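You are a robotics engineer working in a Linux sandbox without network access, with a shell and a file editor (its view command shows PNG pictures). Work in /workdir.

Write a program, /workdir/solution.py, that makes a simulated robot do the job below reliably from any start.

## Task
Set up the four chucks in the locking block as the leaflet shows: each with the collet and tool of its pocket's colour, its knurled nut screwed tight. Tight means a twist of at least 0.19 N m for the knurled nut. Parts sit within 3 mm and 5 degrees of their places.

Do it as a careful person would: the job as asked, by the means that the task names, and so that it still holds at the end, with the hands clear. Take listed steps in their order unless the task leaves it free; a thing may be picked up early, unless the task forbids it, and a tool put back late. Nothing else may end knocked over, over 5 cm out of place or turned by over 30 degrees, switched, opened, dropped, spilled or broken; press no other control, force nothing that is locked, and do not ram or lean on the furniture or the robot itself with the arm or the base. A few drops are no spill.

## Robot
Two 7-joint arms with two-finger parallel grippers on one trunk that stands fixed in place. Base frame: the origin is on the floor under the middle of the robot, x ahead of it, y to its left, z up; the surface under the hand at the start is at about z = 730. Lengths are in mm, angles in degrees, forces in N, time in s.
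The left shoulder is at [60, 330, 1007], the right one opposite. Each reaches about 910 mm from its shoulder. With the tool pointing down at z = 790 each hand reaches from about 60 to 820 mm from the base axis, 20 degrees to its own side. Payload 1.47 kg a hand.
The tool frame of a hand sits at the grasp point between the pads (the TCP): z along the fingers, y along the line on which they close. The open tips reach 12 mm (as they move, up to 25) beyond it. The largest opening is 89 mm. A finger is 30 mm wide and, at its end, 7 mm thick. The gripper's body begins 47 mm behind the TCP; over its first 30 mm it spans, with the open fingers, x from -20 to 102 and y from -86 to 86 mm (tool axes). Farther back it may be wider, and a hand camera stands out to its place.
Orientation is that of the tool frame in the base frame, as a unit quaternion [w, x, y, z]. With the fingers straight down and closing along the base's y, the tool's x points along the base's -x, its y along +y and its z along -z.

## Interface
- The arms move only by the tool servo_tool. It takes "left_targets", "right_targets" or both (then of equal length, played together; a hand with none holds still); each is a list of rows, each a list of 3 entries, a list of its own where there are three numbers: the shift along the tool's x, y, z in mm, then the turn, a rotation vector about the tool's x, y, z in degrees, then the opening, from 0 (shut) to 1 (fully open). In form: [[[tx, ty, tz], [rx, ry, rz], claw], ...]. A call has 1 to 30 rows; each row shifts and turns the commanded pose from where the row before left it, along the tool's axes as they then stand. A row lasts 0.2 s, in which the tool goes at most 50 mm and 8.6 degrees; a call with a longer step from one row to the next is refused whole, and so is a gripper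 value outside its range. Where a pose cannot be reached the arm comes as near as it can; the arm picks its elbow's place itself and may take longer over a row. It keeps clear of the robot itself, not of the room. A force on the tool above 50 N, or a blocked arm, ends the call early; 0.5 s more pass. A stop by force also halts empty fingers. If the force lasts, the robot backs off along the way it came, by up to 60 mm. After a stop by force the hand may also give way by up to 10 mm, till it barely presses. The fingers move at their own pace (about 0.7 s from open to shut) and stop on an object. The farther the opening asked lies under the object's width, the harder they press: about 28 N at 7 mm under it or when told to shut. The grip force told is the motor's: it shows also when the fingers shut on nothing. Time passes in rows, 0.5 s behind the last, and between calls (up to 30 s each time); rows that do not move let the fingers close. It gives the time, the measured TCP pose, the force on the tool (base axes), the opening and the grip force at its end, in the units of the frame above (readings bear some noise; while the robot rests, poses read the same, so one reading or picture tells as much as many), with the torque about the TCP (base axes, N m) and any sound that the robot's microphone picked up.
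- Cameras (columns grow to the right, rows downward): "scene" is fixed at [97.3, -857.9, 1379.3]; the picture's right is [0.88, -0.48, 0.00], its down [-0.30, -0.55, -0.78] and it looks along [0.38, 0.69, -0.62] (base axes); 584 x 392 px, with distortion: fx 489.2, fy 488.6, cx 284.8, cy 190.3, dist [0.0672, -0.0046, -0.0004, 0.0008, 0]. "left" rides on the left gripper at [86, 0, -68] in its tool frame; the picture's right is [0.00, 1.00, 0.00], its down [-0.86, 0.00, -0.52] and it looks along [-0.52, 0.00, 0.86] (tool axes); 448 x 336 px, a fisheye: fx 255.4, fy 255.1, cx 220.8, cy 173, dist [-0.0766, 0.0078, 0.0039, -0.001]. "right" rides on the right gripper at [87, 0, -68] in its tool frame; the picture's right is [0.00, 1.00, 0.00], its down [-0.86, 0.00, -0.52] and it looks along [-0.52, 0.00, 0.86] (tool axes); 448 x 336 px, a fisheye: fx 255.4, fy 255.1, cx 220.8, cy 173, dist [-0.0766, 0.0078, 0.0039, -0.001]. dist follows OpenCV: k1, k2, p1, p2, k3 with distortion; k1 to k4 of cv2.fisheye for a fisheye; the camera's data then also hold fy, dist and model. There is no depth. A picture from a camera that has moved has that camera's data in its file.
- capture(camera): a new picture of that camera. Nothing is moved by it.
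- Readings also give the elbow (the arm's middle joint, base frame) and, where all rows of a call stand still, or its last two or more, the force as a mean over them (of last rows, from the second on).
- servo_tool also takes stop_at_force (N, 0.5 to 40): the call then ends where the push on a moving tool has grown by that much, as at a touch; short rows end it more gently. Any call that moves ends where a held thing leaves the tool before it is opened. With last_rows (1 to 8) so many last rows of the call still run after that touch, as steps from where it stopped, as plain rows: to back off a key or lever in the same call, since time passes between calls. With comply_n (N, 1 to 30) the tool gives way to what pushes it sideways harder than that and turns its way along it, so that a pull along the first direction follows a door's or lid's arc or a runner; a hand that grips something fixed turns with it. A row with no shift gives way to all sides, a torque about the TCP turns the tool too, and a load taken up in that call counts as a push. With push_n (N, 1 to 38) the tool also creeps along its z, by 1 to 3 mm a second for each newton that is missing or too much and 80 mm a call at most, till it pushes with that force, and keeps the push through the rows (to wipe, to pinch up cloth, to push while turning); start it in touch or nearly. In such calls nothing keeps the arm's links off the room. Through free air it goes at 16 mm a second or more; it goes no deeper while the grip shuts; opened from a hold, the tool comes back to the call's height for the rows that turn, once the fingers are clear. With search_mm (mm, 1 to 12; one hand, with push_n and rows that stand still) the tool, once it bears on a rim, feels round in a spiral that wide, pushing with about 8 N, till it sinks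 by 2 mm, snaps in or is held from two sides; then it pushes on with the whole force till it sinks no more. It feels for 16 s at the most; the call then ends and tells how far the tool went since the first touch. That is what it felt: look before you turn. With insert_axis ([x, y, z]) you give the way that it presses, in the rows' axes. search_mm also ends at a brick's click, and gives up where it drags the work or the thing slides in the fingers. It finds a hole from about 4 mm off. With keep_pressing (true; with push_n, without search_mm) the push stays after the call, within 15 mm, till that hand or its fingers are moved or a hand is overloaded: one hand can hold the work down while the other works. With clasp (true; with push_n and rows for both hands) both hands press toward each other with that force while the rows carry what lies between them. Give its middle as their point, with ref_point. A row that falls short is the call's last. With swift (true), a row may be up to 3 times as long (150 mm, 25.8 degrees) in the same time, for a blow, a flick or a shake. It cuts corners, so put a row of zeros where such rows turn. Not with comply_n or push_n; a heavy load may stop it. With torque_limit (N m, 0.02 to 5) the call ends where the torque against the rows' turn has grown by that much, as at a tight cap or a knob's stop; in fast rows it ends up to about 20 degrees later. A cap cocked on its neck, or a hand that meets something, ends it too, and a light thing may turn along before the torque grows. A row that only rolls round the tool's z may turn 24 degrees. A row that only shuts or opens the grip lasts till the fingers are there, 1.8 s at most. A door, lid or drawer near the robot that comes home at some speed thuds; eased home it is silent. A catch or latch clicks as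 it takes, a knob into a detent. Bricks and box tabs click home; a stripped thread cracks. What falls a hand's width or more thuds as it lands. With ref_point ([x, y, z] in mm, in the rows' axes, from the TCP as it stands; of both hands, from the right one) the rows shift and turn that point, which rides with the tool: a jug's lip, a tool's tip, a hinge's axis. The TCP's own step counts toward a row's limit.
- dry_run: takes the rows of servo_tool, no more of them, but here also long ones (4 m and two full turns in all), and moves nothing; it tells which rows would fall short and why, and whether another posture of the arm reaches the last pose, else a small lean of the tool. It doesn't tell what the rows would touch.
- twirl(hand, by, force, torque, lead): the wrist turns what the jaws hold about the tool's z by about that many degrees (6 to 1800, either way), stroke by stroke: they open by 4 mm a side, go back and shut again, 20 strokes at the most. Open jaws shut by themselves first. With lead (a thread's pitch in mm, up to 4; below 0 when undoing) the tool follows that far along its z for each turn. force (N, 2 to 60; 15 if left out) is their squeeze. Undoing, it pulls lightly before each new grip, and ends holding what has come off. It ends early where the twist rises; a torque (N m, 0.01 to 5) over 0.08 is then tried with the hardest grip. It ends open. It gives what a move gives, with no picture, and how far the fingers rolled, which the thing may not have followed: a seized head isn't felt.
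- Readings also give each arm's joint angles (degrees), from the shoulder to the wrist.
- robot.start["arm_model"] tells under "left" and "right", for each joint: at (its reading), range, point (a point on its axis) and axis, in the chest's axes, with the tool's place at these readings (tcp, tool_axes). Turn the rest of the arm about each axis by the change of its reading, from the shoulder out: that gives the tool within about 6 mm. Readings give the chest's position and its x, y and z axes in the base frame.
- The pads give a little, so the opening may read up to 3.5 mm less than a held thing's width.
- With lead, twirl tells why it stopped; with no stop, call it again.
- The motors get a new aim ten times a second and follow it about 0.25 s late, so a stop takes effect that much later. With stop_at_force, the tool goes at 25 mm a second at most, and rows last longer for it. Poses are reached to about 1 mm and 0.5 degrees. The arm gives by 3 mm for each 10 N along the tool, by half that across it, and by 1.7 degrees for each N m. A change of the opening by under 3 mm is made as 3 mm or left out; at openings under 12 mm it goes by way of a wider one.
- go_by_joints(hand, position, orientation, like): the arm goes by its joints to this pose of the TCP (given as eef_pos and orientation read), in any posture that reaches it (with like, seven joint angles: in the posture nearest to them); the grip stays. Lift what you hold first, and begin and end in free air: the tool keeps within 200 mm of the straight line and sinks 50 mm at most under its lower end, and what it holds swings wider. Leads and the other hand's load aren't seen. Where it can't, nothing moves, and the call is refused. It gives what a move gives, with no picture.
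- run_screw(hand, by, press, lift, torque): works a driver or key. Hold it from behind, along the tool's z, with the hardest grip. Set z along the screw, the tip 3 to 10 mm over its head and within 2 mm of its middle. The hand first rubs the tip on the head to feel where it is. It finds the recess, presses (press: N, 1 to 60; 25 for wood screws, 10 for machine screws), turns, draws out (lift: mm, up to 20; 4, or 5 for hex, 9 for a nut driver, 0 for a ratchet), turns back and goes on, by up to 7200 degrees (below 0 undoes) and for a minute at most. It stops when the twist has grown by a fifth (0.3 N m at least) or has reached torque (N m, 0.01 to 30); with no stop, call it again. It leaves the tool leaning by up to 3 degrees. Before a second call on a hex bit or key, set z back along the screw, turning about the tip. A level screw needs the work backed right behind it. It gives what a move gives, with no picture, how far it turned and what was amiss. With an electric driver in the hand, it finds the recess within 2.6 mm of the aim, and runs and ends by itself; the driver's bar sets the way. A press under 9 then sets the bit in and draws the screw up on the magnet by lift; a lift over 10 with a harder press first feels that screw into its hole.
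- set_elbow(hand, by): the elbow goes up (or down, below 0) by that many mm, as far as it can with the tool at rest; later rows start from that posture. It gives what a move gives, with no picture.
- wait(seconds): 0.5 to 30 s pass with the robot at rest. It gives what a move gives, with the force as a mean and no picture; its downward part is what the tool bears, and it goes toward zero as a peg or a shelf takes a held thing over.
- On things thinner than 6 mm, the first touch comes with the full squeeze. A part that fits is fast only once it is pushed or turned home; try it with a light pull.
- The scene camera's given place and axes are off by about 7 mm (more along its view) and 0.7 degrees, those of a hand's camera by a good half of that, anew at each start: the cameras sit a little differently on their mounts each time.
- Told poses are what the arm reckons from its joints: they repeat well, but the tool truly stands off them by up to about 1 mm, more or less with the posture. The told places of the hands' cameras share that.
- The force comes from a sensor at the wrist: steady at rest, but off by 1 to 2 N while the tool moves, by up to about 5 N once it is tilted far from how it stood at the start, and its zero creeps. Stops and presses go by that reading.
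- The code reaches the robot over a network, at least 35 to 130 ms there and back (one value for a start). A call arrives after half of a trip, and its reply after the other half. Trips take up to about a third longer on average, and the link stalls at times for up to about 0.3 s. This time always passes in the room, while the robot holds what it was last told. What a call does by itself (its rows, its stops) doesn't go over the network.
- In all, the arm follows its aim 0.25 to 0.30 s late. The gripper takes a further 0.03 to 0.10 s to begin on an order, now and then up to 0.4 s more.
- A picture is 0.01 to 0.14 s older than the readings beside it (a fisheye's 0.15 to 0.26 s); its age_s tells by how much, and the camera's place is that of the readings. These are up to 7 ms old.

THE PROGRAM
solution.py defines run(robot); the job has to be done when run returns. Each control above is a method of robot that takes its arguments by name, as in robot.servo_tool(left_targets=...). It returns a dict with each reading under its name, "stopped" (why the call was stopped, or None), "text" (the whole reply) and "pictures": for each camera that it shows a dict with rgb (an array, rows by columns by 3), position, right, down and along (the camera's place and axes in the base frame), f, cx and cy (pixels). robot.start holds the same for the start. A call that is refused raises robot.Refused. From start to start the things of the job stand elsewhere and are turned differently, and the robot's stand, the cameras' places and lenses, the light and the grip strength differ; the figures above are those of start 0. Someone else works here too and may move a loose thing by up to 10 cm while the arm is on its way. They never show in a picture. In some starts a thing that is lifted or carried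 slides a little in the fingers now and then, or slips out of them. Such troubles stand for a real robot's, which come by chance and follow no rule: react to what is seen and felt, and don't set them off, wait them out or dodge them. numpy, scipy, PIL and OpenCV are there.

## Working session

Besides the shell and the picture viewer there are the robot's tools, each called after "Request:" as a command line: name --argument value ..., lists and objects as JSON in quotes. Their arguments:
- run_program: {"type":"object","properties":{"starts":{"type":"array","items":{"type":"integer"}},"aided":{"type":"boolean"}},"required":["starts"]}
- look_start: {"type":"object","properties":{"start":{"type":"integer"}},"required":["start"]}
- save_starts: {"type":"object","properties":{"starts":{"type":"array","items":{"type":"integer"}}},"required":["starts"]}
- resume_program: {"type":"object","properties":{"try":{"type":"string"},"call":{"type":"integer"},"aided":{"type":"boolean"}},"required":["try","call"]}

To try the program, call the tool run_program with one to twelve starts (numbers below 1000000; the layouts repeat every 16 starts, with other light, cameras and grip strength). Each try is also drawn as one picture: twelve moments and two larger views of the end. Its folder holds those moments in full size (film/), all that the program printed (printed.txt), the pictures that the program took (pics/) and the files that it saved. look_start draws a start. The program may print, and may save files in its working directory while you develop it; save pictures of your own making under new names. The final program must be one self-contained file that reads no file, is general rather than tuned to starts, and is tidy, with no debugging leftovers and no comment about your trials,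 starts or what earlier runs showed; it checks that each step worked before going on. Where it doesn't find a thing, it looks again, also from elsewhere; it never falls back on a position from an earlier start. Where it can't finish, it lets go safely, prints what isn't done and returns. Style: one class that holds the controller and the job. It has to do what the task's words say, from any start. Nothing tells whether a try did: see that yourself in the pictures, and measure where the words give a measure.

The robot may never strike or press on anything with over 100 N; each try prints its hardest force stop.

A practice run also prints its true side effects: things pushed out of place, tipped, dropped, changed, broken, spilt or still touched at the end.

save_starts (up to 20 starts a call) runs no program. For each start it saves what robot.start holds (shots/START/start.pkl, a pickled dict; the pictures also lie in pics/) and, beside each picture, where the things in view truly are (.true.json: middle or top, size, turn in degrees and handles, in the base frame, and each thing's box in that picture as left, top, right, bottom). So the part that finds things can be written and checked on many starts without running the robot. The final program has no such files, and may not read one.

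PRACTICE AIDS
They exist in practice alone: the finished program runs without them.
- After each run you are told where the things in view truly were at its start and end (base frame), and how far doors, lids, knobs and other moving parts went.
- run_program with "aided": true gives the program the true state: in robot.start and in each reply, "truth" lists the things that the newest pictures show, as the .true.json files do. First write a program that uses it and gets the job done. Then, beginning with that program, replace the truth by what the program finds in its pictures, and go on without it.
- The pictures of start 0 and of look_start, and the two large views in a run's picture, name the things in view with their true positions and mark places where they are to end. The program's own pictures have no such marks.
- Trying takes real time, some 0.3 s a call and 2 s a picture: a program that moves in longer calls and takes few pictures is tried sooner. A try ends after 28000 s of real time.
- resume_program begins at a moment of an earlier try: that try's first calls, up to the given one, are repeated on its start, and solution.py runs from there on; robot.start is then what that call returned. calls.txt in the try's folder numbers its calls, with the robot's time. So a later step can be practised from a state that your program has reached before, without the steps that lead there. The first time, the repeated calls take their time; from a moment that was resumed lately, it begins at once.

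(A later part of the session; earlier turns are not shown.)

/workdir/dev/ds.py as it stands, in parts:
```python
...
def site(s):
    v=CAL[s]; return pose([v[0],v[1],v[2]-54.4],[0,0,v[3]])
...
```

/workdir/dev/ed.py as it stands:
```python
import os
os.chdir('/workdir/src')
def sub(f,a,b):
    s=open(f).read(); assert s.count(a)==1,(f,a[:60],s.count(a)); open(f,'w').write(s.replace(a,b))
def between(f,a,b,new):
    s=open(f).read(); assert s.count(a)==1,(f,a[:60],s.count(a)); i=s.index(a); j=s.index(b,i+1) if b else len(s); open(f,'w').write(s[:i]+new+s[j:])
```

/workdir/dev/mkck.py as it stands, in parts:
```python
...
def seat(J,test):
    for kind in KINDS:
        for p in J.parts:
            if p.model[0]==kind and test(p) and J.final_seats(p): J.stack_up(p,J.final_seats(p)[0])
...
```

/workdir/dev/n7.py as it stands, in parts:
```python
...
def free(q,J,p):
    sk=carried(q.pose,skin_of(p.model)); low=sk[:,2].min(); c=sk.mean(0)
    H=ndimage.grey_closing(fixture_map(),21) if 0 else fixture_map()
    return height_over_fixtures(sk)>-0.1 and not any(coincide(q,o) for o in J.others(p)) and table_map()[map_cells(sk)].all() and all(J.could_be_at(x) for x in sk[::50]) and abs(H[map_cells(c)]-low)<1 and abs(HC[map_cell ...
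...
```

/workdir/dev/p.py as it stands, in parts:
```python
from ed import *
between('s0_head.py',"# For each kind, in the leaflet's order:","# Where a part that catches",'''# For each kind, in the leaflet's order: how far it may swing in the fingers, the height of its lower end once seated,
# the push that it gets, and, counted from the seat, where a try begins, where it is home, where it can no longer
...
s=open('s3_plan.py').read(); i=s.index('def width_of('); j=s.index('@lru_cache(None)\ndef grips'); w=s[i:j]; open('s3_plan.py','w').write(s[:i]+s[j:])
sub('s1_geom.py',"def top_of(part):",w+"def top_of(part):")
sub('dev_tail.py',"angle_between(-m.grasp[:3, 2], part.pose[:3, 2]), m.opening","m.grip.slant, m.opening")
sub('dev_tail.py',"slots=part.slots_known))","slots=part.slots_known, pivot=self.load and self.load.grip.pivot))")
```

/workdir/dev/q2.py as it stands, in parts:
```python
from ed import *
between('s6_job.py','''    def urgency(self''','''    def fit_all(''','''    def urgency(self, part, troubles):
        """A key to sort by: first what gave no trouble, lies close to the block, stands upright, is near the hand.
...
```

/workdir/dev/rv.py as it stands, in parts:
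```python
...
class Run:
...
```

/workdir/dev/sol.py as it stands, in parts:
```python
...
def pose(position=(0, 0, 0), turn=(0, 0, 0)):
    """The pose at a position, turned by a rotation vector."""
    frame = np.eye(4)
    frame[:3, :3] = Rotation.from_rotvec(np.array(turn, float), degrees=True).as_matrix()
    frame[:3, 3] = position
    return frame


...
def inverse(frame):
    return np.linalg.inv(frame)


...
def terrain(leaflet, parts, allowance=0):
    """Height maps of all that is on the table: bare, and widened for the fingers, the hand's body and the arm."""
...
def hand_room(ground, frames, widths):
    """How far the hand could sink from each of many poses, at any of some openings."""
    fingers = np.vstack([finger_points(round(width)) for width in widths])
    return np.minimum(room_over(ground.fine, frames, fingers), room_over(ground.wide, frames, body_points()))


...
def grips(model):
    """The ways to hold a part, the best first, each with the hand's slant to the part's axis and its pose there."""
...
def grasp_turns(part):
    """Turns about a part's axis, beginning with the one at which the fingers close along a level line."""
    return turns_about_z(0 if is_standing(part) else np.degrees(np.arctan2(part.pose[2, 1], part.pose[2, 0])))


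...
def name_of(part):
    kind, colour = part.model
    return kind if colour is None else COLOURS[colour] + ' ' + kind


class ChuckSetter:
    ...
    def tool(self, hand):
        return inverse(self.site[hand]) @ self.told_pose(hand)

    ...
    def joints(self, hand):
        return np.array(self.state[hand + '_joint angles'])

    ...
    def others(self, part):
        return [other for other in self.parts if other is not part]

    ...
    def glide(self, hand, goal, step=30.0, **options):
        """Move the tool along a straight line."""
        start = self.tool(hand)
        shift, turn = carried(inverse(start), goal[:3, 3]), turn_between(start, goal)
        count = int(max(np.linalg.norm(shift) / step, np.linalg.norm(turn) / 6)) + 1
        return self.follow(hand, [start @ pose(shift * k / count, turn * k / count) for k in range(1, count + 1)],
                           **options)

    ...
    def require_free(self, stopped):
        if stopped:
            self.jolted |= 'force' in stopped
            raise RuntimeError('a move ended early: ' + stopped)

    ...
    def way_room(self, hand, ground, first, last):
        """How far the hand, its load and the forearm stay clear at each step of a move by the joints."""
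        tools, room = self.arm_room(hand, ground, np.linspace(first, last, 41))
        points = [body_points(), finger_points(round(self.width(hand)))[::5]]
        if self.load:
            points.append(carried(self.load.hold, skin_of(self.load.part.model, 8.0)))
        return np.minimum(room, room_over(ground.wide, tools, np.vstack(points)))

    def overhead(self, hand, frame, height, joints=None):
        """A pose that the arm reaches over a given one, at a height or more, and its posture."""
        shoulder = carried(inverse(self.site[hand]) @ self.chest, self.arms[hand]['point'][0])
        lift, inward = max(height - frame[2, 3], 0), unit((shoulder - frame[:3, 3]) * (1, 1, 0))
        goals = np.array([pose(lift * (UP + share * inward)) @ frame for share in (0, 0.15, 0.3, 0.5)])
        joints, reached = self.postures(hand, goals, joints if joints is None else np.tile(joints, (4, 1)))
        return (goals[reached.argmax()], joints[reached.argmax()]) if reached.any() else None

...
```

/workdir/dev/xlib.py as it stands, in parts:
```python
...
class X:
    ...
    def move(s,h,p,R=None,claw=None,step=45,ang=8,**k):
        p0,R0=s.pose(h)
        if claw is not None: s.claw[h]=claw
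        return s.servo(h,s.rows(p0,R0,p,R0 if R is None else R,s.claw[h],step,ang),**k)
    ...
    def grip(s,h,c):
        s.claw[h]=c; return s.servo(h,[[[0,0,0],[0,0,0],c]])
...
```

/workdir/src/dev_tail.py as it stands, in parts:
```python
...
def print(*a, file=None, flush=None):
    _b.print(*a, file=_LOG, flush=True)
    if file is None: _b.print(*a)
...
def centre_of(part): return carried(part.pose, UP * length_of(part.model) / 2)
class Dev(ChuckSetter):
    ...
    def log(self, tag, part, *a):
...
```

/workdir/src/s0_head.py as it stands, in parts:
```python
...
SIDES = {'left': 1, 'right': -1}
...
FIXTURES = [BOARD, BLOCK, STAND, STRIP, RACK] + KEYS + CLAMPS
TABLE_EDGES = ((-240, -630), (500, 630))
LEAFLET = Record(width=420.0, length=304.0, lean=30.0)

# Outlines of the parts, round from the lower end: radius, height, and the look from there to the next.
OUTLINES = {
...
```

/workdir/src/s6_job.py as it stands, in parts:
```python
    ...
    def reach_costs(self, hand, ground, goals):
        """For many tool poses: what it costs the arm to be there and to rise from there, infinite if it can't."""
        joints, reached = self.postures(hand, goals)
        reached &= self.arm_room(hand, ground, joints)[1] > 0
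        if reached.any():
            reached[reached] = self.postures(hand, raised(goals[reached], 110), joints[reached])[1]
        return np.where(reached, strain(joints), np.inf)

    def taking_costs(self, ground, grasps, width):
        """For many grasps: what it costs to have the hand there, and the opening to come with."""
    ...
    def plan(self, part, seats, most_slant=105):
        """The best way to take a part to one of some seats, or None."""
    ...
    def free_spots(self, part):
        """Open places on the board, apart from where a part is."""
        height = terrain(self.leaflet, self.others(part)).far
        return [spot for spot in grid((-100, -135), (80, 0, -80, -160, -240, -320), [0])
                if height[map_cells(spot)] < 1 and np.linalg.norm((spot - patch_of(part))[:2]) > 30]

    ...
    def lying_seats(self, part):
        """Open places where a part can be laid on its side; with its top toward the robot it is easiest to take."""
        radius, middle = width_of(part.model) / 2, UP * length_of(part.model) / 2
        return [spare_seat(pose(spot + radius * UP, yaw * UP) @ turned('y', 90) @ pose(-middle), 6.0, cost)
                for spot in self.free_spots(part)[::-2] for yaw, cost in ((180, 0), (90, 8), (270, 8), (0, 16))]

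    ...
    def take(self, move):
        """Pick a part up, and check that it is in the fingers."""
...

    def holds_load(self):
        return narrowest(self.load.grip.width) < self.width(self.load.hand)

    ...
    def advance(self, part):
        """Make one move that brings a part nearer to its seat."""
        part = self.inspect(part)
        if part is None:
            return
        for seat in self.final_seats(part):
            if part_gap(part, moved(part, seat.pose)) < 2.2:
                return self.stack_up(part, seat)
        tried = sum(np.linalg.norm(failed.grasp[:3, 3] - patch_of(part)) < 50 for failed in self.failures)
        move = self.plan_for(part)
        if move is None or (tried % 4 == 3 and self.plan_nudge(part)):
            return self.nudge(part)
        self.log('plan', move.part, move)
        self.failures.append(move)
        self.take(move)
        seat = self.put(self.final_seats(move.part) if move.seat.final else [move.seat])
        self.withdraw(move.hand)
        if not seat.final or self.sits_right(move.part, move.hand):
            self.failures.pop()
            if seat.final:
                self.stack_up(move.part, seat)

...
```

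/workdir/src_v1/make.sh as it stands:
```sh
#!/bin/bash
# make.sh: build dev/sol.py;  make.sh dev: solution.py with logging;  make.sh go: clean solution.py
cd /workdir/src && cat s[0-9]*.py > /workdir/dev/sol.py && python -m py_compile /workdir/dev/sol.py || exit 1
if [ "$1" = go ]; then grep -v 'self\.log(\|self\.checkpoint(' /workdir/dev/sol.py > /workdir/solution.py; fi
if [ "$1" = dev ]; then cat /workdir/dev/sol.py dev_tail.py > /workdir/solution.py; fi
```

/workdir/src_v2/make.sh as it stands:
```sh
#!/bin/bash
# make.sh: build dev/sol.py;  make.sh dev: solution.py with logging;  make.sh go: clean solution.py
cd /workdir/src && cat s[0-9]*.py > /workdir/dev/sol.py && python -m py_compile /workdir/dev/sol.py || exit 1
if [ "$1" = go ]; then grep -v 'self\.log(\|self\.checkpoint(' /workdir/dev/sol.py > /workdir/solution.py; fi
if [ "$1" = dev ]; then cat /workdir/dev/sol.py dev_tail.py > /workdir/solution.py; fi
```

```bash
cd /workdir/dev; export OMP_NUM_THREADS=1; cat > w2.py <<'E'
from rv import *
J=Run('023_start12','collet').J; J.failures=[];J.nudges=[]
p=[p for p in J.parts if p.model==('collet',2)][0]
p.pose=pose((-114,49,34.4),(0,180,0))
print(centre_of(p),p.pose[:3,2],J.site['left'][:3,3],[(name_of(o),centre_of(o).round()) for o in J.others(p) if not o.seated])
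ground=terrain(J.leaflet,J.others(p)); turns=grasp_turns(p)
S=J.lying_seats(p); print(J.free_spots(p))
best={}
for g in grips(p.model):
    if abs(g.slant)>=105:
        G=p.pose@turns@g.frame; t,o=J.taking_costs(ground,G,g.width)
        if not np.isfinite(t).any(): continue
        r={h:round(min(999,(t+J.reach_costs(h,ground,G)).min())) for h in SIDES}
        drops=[np.maximum(1-hand_room(ground,s.pose@turns@g.frame,(g.width,g.width+9)),0).min() for s in S]
        if min(drops,default=99)<best.get(g.slant,(999,))[0]: best[g.slant]=(min(drops,default=99),g.cost,r)
for k in sorted(best): print(k,best[k])
E
python w2.py
```

```text
[-114.    49.    17.2] [ 0.  0. -1.] [540.36 -70.67 742.64] [('nut', array([-174.,  -46.,   11.])), ('nut', array([-171., -140.,   11.])), ('nut', array([-202., -249.,    7.])), ('nut', array([  14., -409.,    8.])), ('red collet', array([-214.,  230.,   -1.])), ('blue collet', array([73., 59., 17.])), ('yellow collet', array([ 93., 380.,  17.])), ('yellow tool', array([  40., -355.,   47.])), ('blue tool', array([  40., -205.,   41.])), ('red tool', array([  40., -305.,   46.])), ('green tool', array([  40., -255.,   39.]))]
[array([-100.,   80.,    0.]), array([-100.,    0.,    0.]), array([-100.,  -80.,    0.]), array([-100., -160.,    0.]), array([-100., -240.,    0.]), array([-100., -320.,    0.]), array([-135.,   80.,    0.]), array([-135., -320.,    0.])]
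-165 (np.float32(41.775322), np.float64(67.22), {'left': 5, 'right': 5})
-150 (np.float32(27.668087), np.float64(62.22), {'left': 6, 'right': 6})
-135 (np.float32(8.296751), np.float64(54.72), {'left': 8, 'right': 9})
-120 (np.float32(4.595335), np.float64(47.160000000000004), {'left': 10, 'right': 11})
135 (np.float32(8.296751), np.float64(54.72), {'left': 11, 'right': 11})
150 (np.float32(9.050976), np.float64(59.160000000000004), {'left': 7, 'right': 7})
165 (np.float32(0.0), np.float64(67.22), {'left': 5, 'right': 5})
180 (np.float32(11.5), np.float64(72.16), {'left': 0, 'right': 0})
```

```bash
cd /workdir/dev; export OMP_NUM_THREADS=1; cat >> w2.py <<'E'
m=J.plan(p,S,150); print(m and (m.cost,m.hand,m.grip.slant,m.seat.pose[:3,3],m.seat.pose[:3,2]))
for g in grips(p.model):
    if abs(g.slant) in (120,135):
        G=p.pose@turns@g.frame; t,o=J.taking_costs(ground,G,g.width)
        if not np.isfinite(t).any(): continue
        out=[]
        for s in S[:4]:
            P=s.pose@turns@g.frame; d=np.maximum(1-hand_room(ground,P,(g.width,g.width+9)),0); r=np.minimum(*[J.reach_costs(h,ground,P) for h in SIDES])
            out.append(np.where(np.isfinite(r),d,99).min().round(1))
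        print(g.slant,g.cost.round(),(inverse(g.frame)@[0,0,27,1])[:3].round(1),np.isfinite(t).sum(),out)
E
python w2.py | tail -42
```

```text
[-114.    49.    17.2] [ 0.  0. -1.] [540.36 -70.67 742.64] [('nut', array([-174.,  -46.,   11.])), ('nut', array([-171., -140.,   11.])), ('nut', array([-202., -249.,    7.])), ('nut', array([  14., -409.,    8.])), ('red collet', array([-214.,  230.,   -1.])), ('blue collet', array([73., 59., 17.])), ('yellow collet', array([ 93., 380.,  17.])), ('yellow tool', array([  40., -355.,   47.])), ('blue tool', array([  40., -205.,   41.])), ('red tool', array([  40., -305.,   46.])), ('green tool', array([  40., -255.,   39.]))]
[array([-100.,   80.,    0.]), array([-100.,    0.,    0.]), array([-100.,  -80.,    0.]), array([-100., -160.,    0.]), array([-100., -240.,    0.]), array([-100., -320.,    0.]), array([-135.,   80.,    0.]), array([-135., -320.,    0.])]
-165 (np.float32(41.775322), np.float64(67.22), {'left': 5, 'right': 5})
-150 (np.float32(27.668087), np.float64(62.22), {'left': 6, 'right': 6})
-135 (np.float32(8.296751), np.float64(54.72), {'left': 8, 'right': 9})
-120 (np.float32(4.595335), np.float64(47.160000000000004), {'left': 10, 'right': 11})
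135 (np.float32(8.296751), np.float64(54.72), {'left': 11, 'right': 11})
150 (np.float32(9.050976), np.float64(59.160000000000004), {'left': 7, 'right': 7})
165 (np.float32(0.0), np.float64(67.22), {'left': 5, 'right': 5})
180 (np.float32(11.5), np.float64(72.16), {'left': 0, 'right': 0})
(np.float64(68.56154386189004), 'right', -120, array([-117.8, -320. ,   12.5]), array([-1.,  0.,  0.]))
-120 42.0 [-11.2   0.   22. ] 13 [np.float32(4.7), np.float32(4.7), np.float32(4.7), np.float32(10.0)]
-120 47.0 [-12.7   0.   23. ] 13 [np.float32(4.6), np.float32(4.6), np.float32(4.6), np.float32(9.9)]
-120 47.0 [-12.7   0.   20. ] 13 [np.float32(7.2), np.float32(7.2), np.float32(7.2), np.float32(12.4)]
-135 50.0 [-12.4   0.   20.4] 13 [np.float32(57.9), np.float32(11.8), np.float32(22.4), np.float32(11.8)]
135 50.0 [12.4  0.  20.4] 3 [np.float32(16.9), np.float32(11.8), np.float32(11.8), np.float32(11.8)]
-135 55.0 [-12.4   0.   23.4] 13 [np.float32(57.3), np.float32(9.7), np.float32(20.3), np.float32(9.7)]
135 55.0 [12.4  0.  23.4] 4 [np.float32(14.9), np.float32(9.7), np.float32(9.7), np.float32(9.7)]
-135 55.0 [-10.2   0.   23.2] 13 [np.float32(55.9), np.float32(8.3), np.float32(18.9), np.float32(8.3)]
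135 55.0 [10.2  0.  23.2] 3 [np.float32(13.5), np.float32(8.3), np.float32(8.3), np.float32(8.3)]
```

```bash
cd /workdir/dev; export OMP_NUM_THREADS=1; pkill -f n7.py; python - <<'E'
from ed import *
sub('s6_job.py',"@ pose(-middle), 6.0, cost)","@ pose(-middle), 10.0, cost)")
E
sh ../src/make.sh; (timeout 400 python n7.py collet 1 25 180 > /tmp/a1.txt 2>&1 &) ; timeout 400 python n7.py collet 2 25 180 > /tmp/a2.txt 2>&1; sleep 10; cat /tmp/a1.txt /tmp/a2.txt
```

```text
023_start21 site [640.  79.] ('collet', 0) at [  2. 168.  17.] axis [ 0. -0. -1.] NONE PUSH(1,0)9 5s
collet {'ok2': 17, 'ok3': 7, 'NONE': 1}
```

```bash
cd /workdir/dev; export OMP_NUM_THREADS=1; cat /tmp/a1.txt; python - <<'E'
from ed import *
sub('s0_head.py',"TABLE_EDGES = ((-240, -630), (500, 630))\n","TABLE_EDGES = ((-240, -630), (500, 630))\n# A part that is carried high keeps this far from the table's near edge, so that it stays on the table if it falls.\nEDGE_BERTH = 125\n")
sub('s6_job.py',"""    def holds_load(self):""","""    def draw_in(self, hand):
        \"\"\"Bring a hand's load away from the table's near edge while it is still low, as far as the way is free.\"\"\"
        ground, start, now = self.ground(wary=True), self.tool(hand), self.joints(hand)
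        for shift in np.arange(TABLE_EDGES[0][0] + EDGE_BERTH - start[0, 3], 20, -20):
            last = self.overhead(hand, pose((shift, 0, 10)) @ start, -np.inf, now)
            if last and self.way_room(hand, ground, now, last[1]).min() > 8:
                self.log('drawn', None, hand, start[:3, 3], shift)
                return self.require_free(self.glide(hand, last[0]))

    def holds_load(self):""")
sub('s6_job.py',"""        self.take(move)
""","""        self.take(move)
        self.draw_in(move.hand)
""")
E
mv slip.txt slip.off; sh ../src/make.sh dev
```

```text
023_start20 site [488.  30.] ('collet', 2) at [-18.   7.  71.] axis [ 0. -0. -1.] NONE other other other 9s
collet {'ok3': 9, 'ok2': 15, 'NONE': 1}
```

Request:
run_program --starts '[108,109,110,111,112,113,114,115]'

```text
start 108: the program ran to its end; ended at 1412 s after 788 calls; force stops 0; side effects: none; picture: runs/029_start108/film.png
truly, at the start (base frame, mm): collet chuck middle [459.0, 75.0, 788.0], turned -14.0 degrees; red collet middle [326.0, 160.0, 741.0], turned 103.0 degrees; twist drill middle [579.0, -375.0, 788.0], turned -90.0 degrees; collet chuck middle [333.0, 234.0, 776.0], turned -13.0 degrees; yellow collet middle [632.0, 310.0, 759.0], turned 60.0 degrees; reamer middle [579.0, -425.0, 789.0], turned -90.0 degrees; collet chuck middle [414.0, 299.0, 788.0], turned 61.0 degrees; green collet middle [392.0, 17.0, 759.0], turned 2.0 degrees; edge finder middle [579.0, -325.0, 781.0], turned -90.0 degrees; collet chuck middle [634.0, 90.0, 788.0], turned 120.0 degrees; blue collet middle [612.0, -11.0, 759.0], turned 38.0 degrees; spot drill middle [579.0, -275.0, 783.0], turned -90.0 degrees; knurled nut middle [337.0, -319.0, 749.0], turned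 -116.0 degrees; knurled nut middle [365.0, -116.0, 753.0], turned 153.0 degrees; knurled nut middle [552.0, -479.0, 750.0], turned 134.0 degrees; knurled nut middle [368.0, -210.0, 753.0], turned -133.0 degrees
truly, at the end (base frame, mm): collet chuck middle [539.0, 42.0, 794.0], turned -88.0 degrees; red collet middle [539.0, 42.0, 835.0], turned -142.0 degrees; twist drill middle [539.0, 42.0, 864.0], turned -58.0 degrees; collet chuck middle [539.0, -108.0, 794.0], turned -92.0 degrees; yellow collet middle [539.0, -33.0, 835.0], turned 11.0 degrees; reamer middle [539.0, -32.0, 865.0], turned -63.0 degrees; collet chuck middle [539.0, -183.0, 794.0], turned 88.0 degrees; green collet middle [539.0, -107.0, 835.0], turned -4.0 degrees; edge finder middle [539.0, -107.0, 857.0], turned -79.0 degrees; collet chuck middle [539.0, -33.0, 794.0], turned 91.0 degrees; blue collet middle [539.0, -182.0, 835.0], turned 45.0 degrees; spot drill middle [539.0, -182.0, 859.0], turned -93.0 degrees; knurled nut middle [539.0, 42.0, 841.0], turned 5.0 degrees; knurled nut middle [539.0, -33.0, 841.0], turned 141.0 degrees; knurled nut middle [539.0, -108.0, 841.0], turned -134.0 degrees; knurled nut middle [539.0, -183.0, 841.0], turned -136.0 degrees
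Trouble: the nut is no longer where it was
   #736 STOP twirl: the twist at the wrist rose to the torque asked for
   #751 STOP twirl: the twist at the wrist rose to the torque asked for
   #769 STOP twirl: the twist at the wrist rose to the torque asked for
   #783 STOP twirl: the twist at the wrist rose to the torque asked for
All four chucks are set up and their nuts are tight.
real 1079 s

start 109: the program ran to its end; ended at 1558 s after 886 calls; force stops 0; side effects: none; picture: runs/029_start109/film.png
truly, at the start (base frame, mm): collet chuck middle [701.0, 187.0, 788.0], turned 93.0 degrees; red collet middle [374.0, 255.0, 741.0], turned -64.0 degrees; twist drill middle [629.0, -375.0, 788.0], turned -90.0 degrees; collet chuck middle [662.0, 327.0, 788.0], turned -78.0 degrees; yellow collet middle [481.0, -224.0, 759.0], turned 125.0 degrees; reamer middle [629.0, -425.0, 789.0], turned -90.0 degrees; collet chuck middle [408.0, 27.0, 788.0], turned 85.0 degrees; green collet middle [486.0, 255.0, 759.0], turned -23.0 degrees; edge finder middle [629.0, -325.0, 781.0], turned -90.0 degrees; collet chuck middle [664.0, 403.0, 750.0], turned -6.0 degrees; blue collet middle [455.0, -125.0, 759.0], turned -172.0 degrees; spot drill middle [629.0, -275.0, 783.0], turned -90.0 degrees; knurled nut middle [560.0, -480.0, 749.0], turned -11.0 degrees; knurled nut middle [701.0, -58.0, 753.0], turned -156.0 degrees; knurled nut middle [533.0, -304.0, 753.0], turned 42.0 degrees; knurled nut middle [677.0, -304.0, 753.0], turned 71.0 degrees
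truly, at the end (base frame, mm): collet chuck middle [589.0, 42.0, 794.0], turned 88.0 degrees; red collet middle [589.0, 42.0, 835.0], turned 33.0 degrees; twist drill middle [589.0, 43.0, 864.0], turned -63.0 degrees; collet chuck middle [589.0, -108.0, 794.0], turned -92.0 degrees; yellow collet middle [589.0, -32.0, 835.0], turned 169.0 degrees; reamer middle [589.0, -32.0, 865.0], turned -64.0 degrees; collet chuck middle [589.0, -33.0, 794.0], turned 89.0 degrees; green collet middle [589.0, -108.0, 835.0], turned -55.0 degrees; edge finder middle [589.0, -108.0, 857.0], turned -78.0 degrees; collet chuck middle [589.0, -183.0, 794.0], turned -88.0 degrees; blue collet middle [589.0, -183.0, 835.0], turned -174.0 degrees; spot drill middle [589.0, -183.0, 859.0], turned -44.0 degrees; knurled nut middle [589.0, -33.0, 841.0], turned 103.0 degrees; knurled nut middle [589.0, -108.0, 841.0], turned -172.0 degrees; knurled nut middle [589.0, -183.0, 841.0], turned 59.0 degrees; knurled nut middle [589.0, 42.0, 841.0], turned 61.0 degrees
   #561 STOP servo_tool: stopped in row 4 (right hand): the held thing left the tool; the commanded pose is now the measured one
Trouble: a move ended early: stopped in row 4 (right hand): the held thing left the tool; the commanded pose is now the measured one
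   #629 STOP servo_tool: stopped in row 5 (right hand): the held thing left the tool; the commanded pose is now the measured one
Trouble: a move ended early: stopped in row 5 (right hand): the held thing left the tool; the commanded pose is now the measured one
   #775 STOP servo_tool: stopped in row 5 (right hand): the held thing left the tool; the commanded pose is now the measured one
Trouble: a move ended early: stopped in row 5 (right hand): the held thing left the tool; the commanded pose is now the measured one
   #832 STOP twirl: the twist at the wrist rose to the torque asked for
   #851 STOP twirl: the twist at the wrist rose to the torque asked for
   #867 STOP twirl: the twist at the wrist rose to the torque asked for
   #881 STOP twirl: the twist at the wrist rose to the torque asked for
All four chucks are set up and their nuts are tight.
real 1164 s

start 110: the program ran to its end; ended at 1416 s after 812 calls; force stops 0; side effects: none; picture: runs/029_start110/film.png
truly, at the start (base frame, mm): collet chuck middle [439.0, 360.0, 791.0], turned -90.0 degrees; red collet middle [497.0, 427.0, 759.0], turned 136.0 degrees; twist drill middle [529.0, -275.0, 788.0], turned -90.0 degrees; collet chuck middle [558.0, 421.0, 788.0], turned -14.0 degrees; yellow collet middle [350.0, -96.0, 759.0], turned -121.0 degrees; reamer middle [529.0, -325.0, 789.0], turned -90.0 degrees; collet chuck middle [520.0, 212.0, 787.0], turned -175.0 degrees; green collet middle [300.0, 415.0, 759.0], turned -91.0 degrees; edge finder middle [529.0, -225.0, 781.0], turned -90.0 degrees; collet chuck middle [287.0, 224.0, 776.0], turned -44.0 degrees; blue collet middle [366.0, 32.0, 759.0], turned -110.0 degrees; spot drill middle [529.0, -175.0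, 783.0], turned -90.0 degrees; knurled nut middle [286.0, -160.0, 748.0], turned -15.0 degrees; knurled nut middle [347.0, -296.0, 753.0], turned 30.0 degrees; knurled nut middle [600.0, -383.0, 748.0], turned -172.0 degrees; knurled nut middle [450.0, -381.0, 749.0], turned -24.0 degrees
truly, at the end (base frame, mm): collet chuck middle [489.0, 67.0, 794.0], turned -88.0 degrees; red collet middle [489.0, 143.0, 835.0], turned 49.0 degrees; twist drill middle [489.0, 143.0, 864.0], turned -60.0 degrees; collet chuck middle [489.0, -83.0, 794.0], turned -88.0 degrees; yellow collet middle [489.0, 68.0, 835.0], turned -116.0 degrees; reamer middle [489.0, 68.0, 865.0], turned -61.0 degrees; collet chuck middle [489.0, 142.0, 794.0], turned -89.0 degrees; green collet middle [489.0, -7.0, 835.0], turned -141.0 degrees; edge finder middle [489.0, -7.0, 857.0], turned -75.0 degrees; collet chuck middle [489.0, -8.0, 794.0], turned -88.0 degrees; blue collet middle [490.0, -82.0, 835.0], turned -110.0 degrees; spot drill middle [490.0, -82.0, 859.0], turned -73.0 degrees; knurled nut middle [489.0, 142.0, 841.0], turned -27.0 degrees; knurled nut middle [489.0, -83.0, 841.0], turned 45.0 degrees; knurled nut middle [489.0, 67.0, 841.0], turned -35.0 degrees; knurled nut middle [489.0, -8.0, 841.0], turned 94.0 degrees
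   #766 STOP twirl: the twist at the wrist rose to the torque asked for
   #777 STOP twirl: the twist at the wrist rose to the torque asked for
   #792 STOP twirl: the twist at the wrist rose to the torque asked for
   #807 STOP twirl: the twist at the wrist rose to the torque asked for
All four chucks are set up and their nuts are tight.
real 1097 s

start 111: the program ran to its end; ended at 1403 s after 761 calls; force stops 0; side effects: none; picture: runs/029_start111/film.png
truly, at the start (base frame, mm): collet chuck middle [746.0, 51.0, 788.0], turned -14.0 degrees; red collet middle [563.0, -67.0, 759.0], turned -103.0 degrees; twist drill middle [679.0, -425.0, 788.0], turned -90.0 degrees; collet chuck middle [459.0, 99.0, 788.0], turned -136.0 degrees; yellow collet middle [765.0, 226.0, 759.0], turned 83.0 degrees; reamer middle [679.0, -475.0, 789.0], turned -90.0 degrees; collet chuck middle [589.0, 125.0, 791.0], turned -90.0 degrees; green collet middle [694.0, 265.0, 759.0], turned 30.0 degrees; edge finder middle [679.0, -375.0, 781.0], turned -90.0 degrees; collet chuck middle [746.0, 131.0, 788.0], turned -132.0 degrees; blue collet middle [519.0, -34.0, 759.0], turned -16.0 degrees; spot drill middle [679.0, -325.0, 783.0], turned -90.0 degrees; knurled nut middle [537.0, -156.0, 753.0], turned -128.0 degrees; knurled nut middle [435.0, -45.0, 748.0], turned -18.0 degrees; knurled nut middle [681.0, -536.0, 748.0], turned 105.0 degrees; knurled nut middle [456.0, -514.0, 750.0], turned -46.0 degrees
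truly, at the end (base frame, mm): collet chuck middle [639.0, -158.0, 794.0], turned -88.0 degrees; red collet middle [640.0, -8.0, 835.0], turned -85.0 degrees; twist drill middle [640.0, -8.0, 864.0], turned -64.0 degrees; collet chuck middle [639.0, -83.0, 794.0], turned -90.0 degrees; yellow collet middle [639.0, -83.0, 835.0], turned 66.0 degrees; reamer middle [639.0, -83.0, 865.0], turned -62.0 degrees; collet chuck middle [639.0, -233.0, 794.0], turned -91.0 degrees; green collet middle [639.0, -158.0, 835.0], turned 56.0 degrees; edge finder middle [639.0, -158.0, 857.0], turned -74.0 degrees; collet chuck middle [639.0, -8.0, 794.0], turned -91.0 degrees; blue collet middle [640.0, -232.0, 835.0], turned -51.0 degrees; spot drill middle [640.0, -233.0, 859.0], turned -92.0 degrees; knurled nut middle [639.0, -158.0, 841.0], turned -175.0 degrees; knurled nut middle [639.0, -233.0, 841.0], turned -1.0 degrees; knurled nut middle [639.0, -83.0, 841.0], turned -147.0 degrees; knurled nut middle [639.0, -8.0, 841.0], turned 101.0 degrees
   #721 STOP twirl: the twist at the wrist rose to the torque asked for
   #733 STOP twirl: the twist at the wrist rose to the torque asked for
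   #744 STOP twirl: the twist at the wrist rose to the torque asked for
   #757 STOP twirl: the twist at the wrist rose to the torque asked for
All four chucks are set up and their nuts are tight.
real 1060 s

start 112: the program ran to its end; ended at 1301 s after 728 calls; force stops 0; side effects: none; picture: runs/029_start112/film.png
truly, at the start (base frame, mm): collet chuck middle [378.0, 18.0, 788.0], turned -18.0 degrees; red collet middle [304.0, 209.0, 759.0], turned 66.0 degrees; twist drill middle [529.0, -375.0, 788.0], turned -90.0 degrees; collet chuck middle [306.0, 266.0, 788.0], turned 93.0 degrees; yellow collet middle [387.0, -202.0, 759.0], turned 56.0 degrees; reamer middle [529.0, -425.0, 789.0], turned -90.0 degrees; collet chuck middle [320.0, -81.0, 788.0], turned 142.0 degrees; green collet middle [373.0, 130.0, 759.0], turned -14.0 degrees; edge finder middle [529.0, -325.0, 781.0], turned -90.0 degrees; collet chuck middle [591.0, 55.0, 788.0], turned 125.0 degrees; blue collet middle [601.0, 140.0, 759.0], turned 23.0 degrees; spot drill middle [529.0, -275.0, 783.0], turned -90.0 degrees; knurled nut middle [330.0, -189.0, 753.0], turned 13.0 degrees; knurled nut middle [591.0, -179.0, 753.0], turned -54.0 degrees; knurled nut middle [321.0, -466.0, 753.0], turned -29.0 degrees; knurled nut middle [450.0, -269.0, 753.0], turned 124.0 degrees
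truly, at the end (base frame, mm): collet chuck middle [489.0, -108.0, 794.0], turned -90.0 degrees; red collet middle [489.0, 42.0, 835.0], turned 53.0 degrees; twist drill middle [489.0, 42.0, 864.0], turned -61.0 degrees; collet chuck middle [489.0, 42.0, 794.0], turned 91.0 degrees; yellow collet middle [489.0, -33.0, 835.0], turned 54.0 degrees; reamer middle [490.0, -33.0, 865.0], turned -49.0 degrees; collet chuck middle [489.0, -183.0, 794.0], turned 92.0 degrees; green collet middle [489.0, -108.0, 835.0], turned -70.0 degrees; edge finder middle [489.0, -108.0, 857.0], turned -77.0 degrees; collet chuck middle [489.0, -33.0, 794.0], turned 88.0 degrees; blue collet middle [489.0, -182.0, 835.0], turned 23.0 degrees; spot drill middle [489.0, -182.0, 859.0], turned -90.0 degrees; knurled nut middle [489.0, -108.0, 841.0], turned 11.0 degrees; knurled nut middle [489.0, 42.0, 841.0], turned -41.0 degrees; knurled nut middle [489.0, -33.0, 841.0], turned 27.0 degrees; knurled nut middle [489.0, -183.0, 841.0], turned -148.0 degrees
Trouble: the green collet is no longer where it was
   #680 STOP twirl: the twist at the wrist rose to the torque asked for
   #693 STOP twirl: the twist at the wrist rose to the torque asked for
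   #711 STOP twirl: the twist at the wrist rose to the torque asked for
   #724 STOP twirl: the twist at the wrist rose to the torque asked for
All four chucks are set up and their nuts are tight.
real 1006 s

start 113: the program ran to its end; ended at 1355 s after 773 calls; force stops 0; side effects: none; picture: runs/029_start113/film.png
truly, at the start (base frame, mm): collet chuck middle [380.0, 328.0, 788.0], turned 146.0 degrees; red collet middle [400.0, -43.0, 759.0], turned -76.0 degrees; twist drill middle [579.0, -375.0, 788.0], turned -90.0 degrees; collet chuck middle [338.0, 50.0, 776.0], turned -127.0 degrees; yellow collet middle [420.0, 34.0, 759.0], turned -99.0 degrees; reamer middle [579.0, -425.0, 789.0], turned -90.0 degrees; collet chuck middle [609.0, 376.0, 753.0], turned 179.0 degrees; green collet middle [617.0, 49.0, 759.0], turned -88.0 degrees; edge finder middle [579.0, -325.0, 781.0], turned -90.0 degrees; collet chuck middle [450.0, -125.0, 788.0], turned 31.0 degrees; blue collet middle [635.0, 129.0, 759.0], turned -36.0 degrees; spot drill middle [579.0, -275.0, 783.0], turned -90.0 degrees; knurled nut middle [531.0, -296.0, 753.0], turned -103.0 degrees; knurled nut middle [677.0, -355.0, 750.0], turned -106.0 degrees; knurled nut middle [383.0, -427.0, 753.0], turned -117.0 degrees; knurled nut middle [535.0, -409.0, 753.0], turned -158.0 degrees
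truly, at the end (base frame, mm): collet chuck middle [539.0, -108.0, 794.0], turned 92.0 degrees; red collet middle [540.0, 42.0, 835.0], turned -74.0 degrees; twist drill middle [540.0, 42.0, 864.0], turned -60.0 degrees; collet chuck middle [539.0, -33.0, 794.0], turned -91.0 degrees; yellow collet middle [539.0, -33.0, 835.0], turned -105.0 degrees; reamer middle [539.0, -34.0, 865.0], turned -63.0 degrees; collet chuck middle [539.0, -183.0, 794.0], turned 92.0 degrees; green collet middle [539.0, -108.0, 835.0], turned -96.0 degrees; edge finder middle [539.0, -108.0, 857.0], turned -75.0 degrees; collet chuck middle [539.0, 42.0, 794.0], turned 91.0 degrees; blue collet middle [539.0, -183.0, 835.0], turned -68.0 degrees; spot drill middle [539.0, -183.0, 859.0], turned -88.0 degrees; knurled nut middle [539.0, -183.0, 841.0], turned -87.0 degrees; knurled nut middle [539.0, -33.0, 841.0], turned -83.0 degrees; knurled nut middle [539.0, 42.0, 841.0], turned -77.0 degrees; knurled nut middle [539.0, -108.0, 841.0], turned -144.0 degrees
   #728 STOP twirl: the twist at the wrist rose to the torque asked for
   #739 STOP twirl: the twist at the wrist rose to the torque asked for
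   #757 STOP twirl: the twist at the wrist rose to the torque asked for
   #769 STOP twirl: the twist at the wrist rose to the torque asked for
All four chucks are set up and their nuts are tight.
real 1037 s

start 114: the program ran to its end; ended at 1354 s after 758 calls; force stops 0; side effects: none; picture: runs/029_start114/film.png
truly, at the start (base frame, mm): collet chuck middle [373.0, 394.0, 776.0], turned 22.0 degrees; red collet middle [287.0, 385.0, 747.0], turned -128.0 degrees; twist drill middle [529.0, -325.0, 788.0], turned -90.0 degrees; collet chuck middle [423.0, 430.0, 751.0], turned 45.0 degrees; yellow collet middle [286.0, 260.0, 747.0], turned -25.0 degrees; reamer middle [529.0, -375.0, 789.0], turned -90.0 degrees; collet chuck middle [581.0, 122.0, 788.0], turned 179.0 degrees; green collet middle [329.0, 12.0, 759.0], turned -137.0 degrees; edge finder middle [529.0, -275.0, 781.0], turned -90.0 degrees; collet chuck middle [608.0, 351.0, 788.0], turned 123.0 degrees; blue collet middle [315.0, 174.0, 759.0], turned -73.0 degrees; spot drill middle [529.0, -225.0, 783.0], turned -90.0 degrees; knurled nut middle [419.0, -336.0, 753.0], turned 12.0 degrees; knurled nut middle [288.0, -65.0, 749.0], turned 127.0 degrees; knurled nut middle [401.0, -68.0, 753.0], turned 15.0 degrees; knurled nut middle [584.0, -261.0, 753.0], turned -174.0 degrees
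truly, at the end (base frame, mm): collet chuck middle [489.0, 17.0, 794.0], turned 90.0 degrees; red collet middle [489.0, 92.0, 835.0], turned 176.0 degrees; twist drill middle [489.0, 92.0, 864.0], turned -45.0 degrees; collet chuck middle [489.0, -58.0, 794.0], turned 89.0 degrees; yellow collet middle [489.0, 17.0, 835.0], turned -54.0 degrees; reamer middle [489.0, 17.0, 865.0], turned -62.0 degrees; collet chuck middle [489.0, -133.0, 794.0], turned 92.0 degrees; green collet middle [489.0, -58.0, 835.0], turned -139.0 degrees; edge finder middle [489.0, -58.0, 857.0], turned -77.0 degrees; collet chuck middle [489.0, 92.0, 794.0], turned 92.0 degrees; blue collet middle [489.0, -133.0, 835.0], turned -64.0 degrees; spot drill middle [489.0, -133.0, 859.0], turned -89.0 degrees; knurled nut middle [489.0, -133.0, 841.0], turned 27.0 degrees; knurled nut middle [489.0, 17.0, 841.0], turned -1.0 degrees; knurled nut middle [489.0, -58.0, 841.0], turned -84.0 degrees; knurled nut middle [489.0, 92.0, 841.0], turned -144.0 degrees
   #709 STOP twirl: the twist at the wrist rose to the torque asked for
   #723 STOP twirl: the twist at the wrist rose to the torque asked for
   #740 STOP twirl: the twist at the wrist rose to the torque asked for
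   #754 STOP twirl: the twist at the wrist rose to the torque asked for
All four chucks are set up and their nuts are tight.
real 1033 s

start 115: the program ran to its end; ended at 1413 s after 833 calls; force stops 0; side effects: none; picture: runs/029_start115/film.png
truly, at the start (base frame, mm): collet chuck middle [675.0, -43.0, 788.0], turned -162.0 degrees; red collet middle [458.0, -132.0, 759.0], turned -99.0 degrees; twist drill middle [629.0, -425.0, 788.0], turned -90.0 degrees; collet chuck middle [428.0, 271.0, 788.0], turned 155.0 degrees; yellow collet middle [419.0, -21.0, 759.0], turned -89.0 degrees; reamer middle [629.0, -475.0, 789.0], turned -90.0 degrees; collet chuck middle [539.0, 125.0, 791.0], turned -90.0 degrees; green collet middle [686.0, 118.0, 759.0], turned 15.0 degrees; edge finder middle [629.0, -375.0, 781.0], turned -90.0 degrees; collet chuck middle [610.0, 62.0, 786.0], turned 180.0 degrees; blue collet middle [715.0, 20.0, 759.0], turned 84.0 degrees; spot drill middle [629.0, -325.0, 783.0], turned -90.0 degrees; knurled nut middle [684.0, -165.0, 753.0], turned -53.0 degrees; knurled nut middle [387.0, -140.0, 749.0], turned 80.0 degrees; knurled nut middle [442.0, -508.0, 753.0], turned 62.0 degrees; knurled nut middle [440.0, -227.0, 753.0], turned 113.0 degrees
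truly, at the end (base frame, mm): collet chuck middle [589.0, -233.0, 794.0], turned -89.0 degrees; red collet middle [589.0, -7.0, 835.0], turned -99.0 degrees; twist drill middle [590.0, -7.0, 864.0], turned -61.0 degrees; collet chuck middle [589.0, -83.0, 794.0], turned 91.0 degrees; yellow collet middle [589.0, -82.0, 835.0], turned -82.0 degrees; reamer middle [589.0, -82.0, 865.0], turned -62.0 degrees; collet chuck middle [589.0, -158.0, 794.0], turned -88.0 degrees; green collet middle [589.0, -157.0, 835.0], turned -20.0 degrees; edge finder middle [589.0, -158.0, 857.0], turned -75.0 degrees; collet chuck middle [589.0, -8.0, 794.0], turned -88.0 degrees; blue collet middle [589.0, -232.0, 835.0], turned 79.0 degrees; spot drill middle [590.0, -232.0, 859.0], turned -90.0 degrees; knurled nut middle [589.0, -233.0, 841.0], turned -65.0 degrees; knurled nut middle [589.0, -83.0, 841.0], turned 121.0 degrees; knurled nut middle [589.0, -8.0, 841.0], turned 115.0 degrees; knurled nut middle [589.0, -158.0, 841.0], turned 113.0 degrees
Trouble: the nut is no longer where it was
   #790 STOP twirl: the twist at the wrist rose to the torque asked for
   #801 STOP twirl: the twist at the wrist rose to the torque asked for
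   #814 STOP twirl: the twist at the wrist rose to the torque asked for
   #829 STOP twirl: the twist at the wrist rose to the torque asked for
All four chucks are set up and their nuts are tight.
real 1074 s
```

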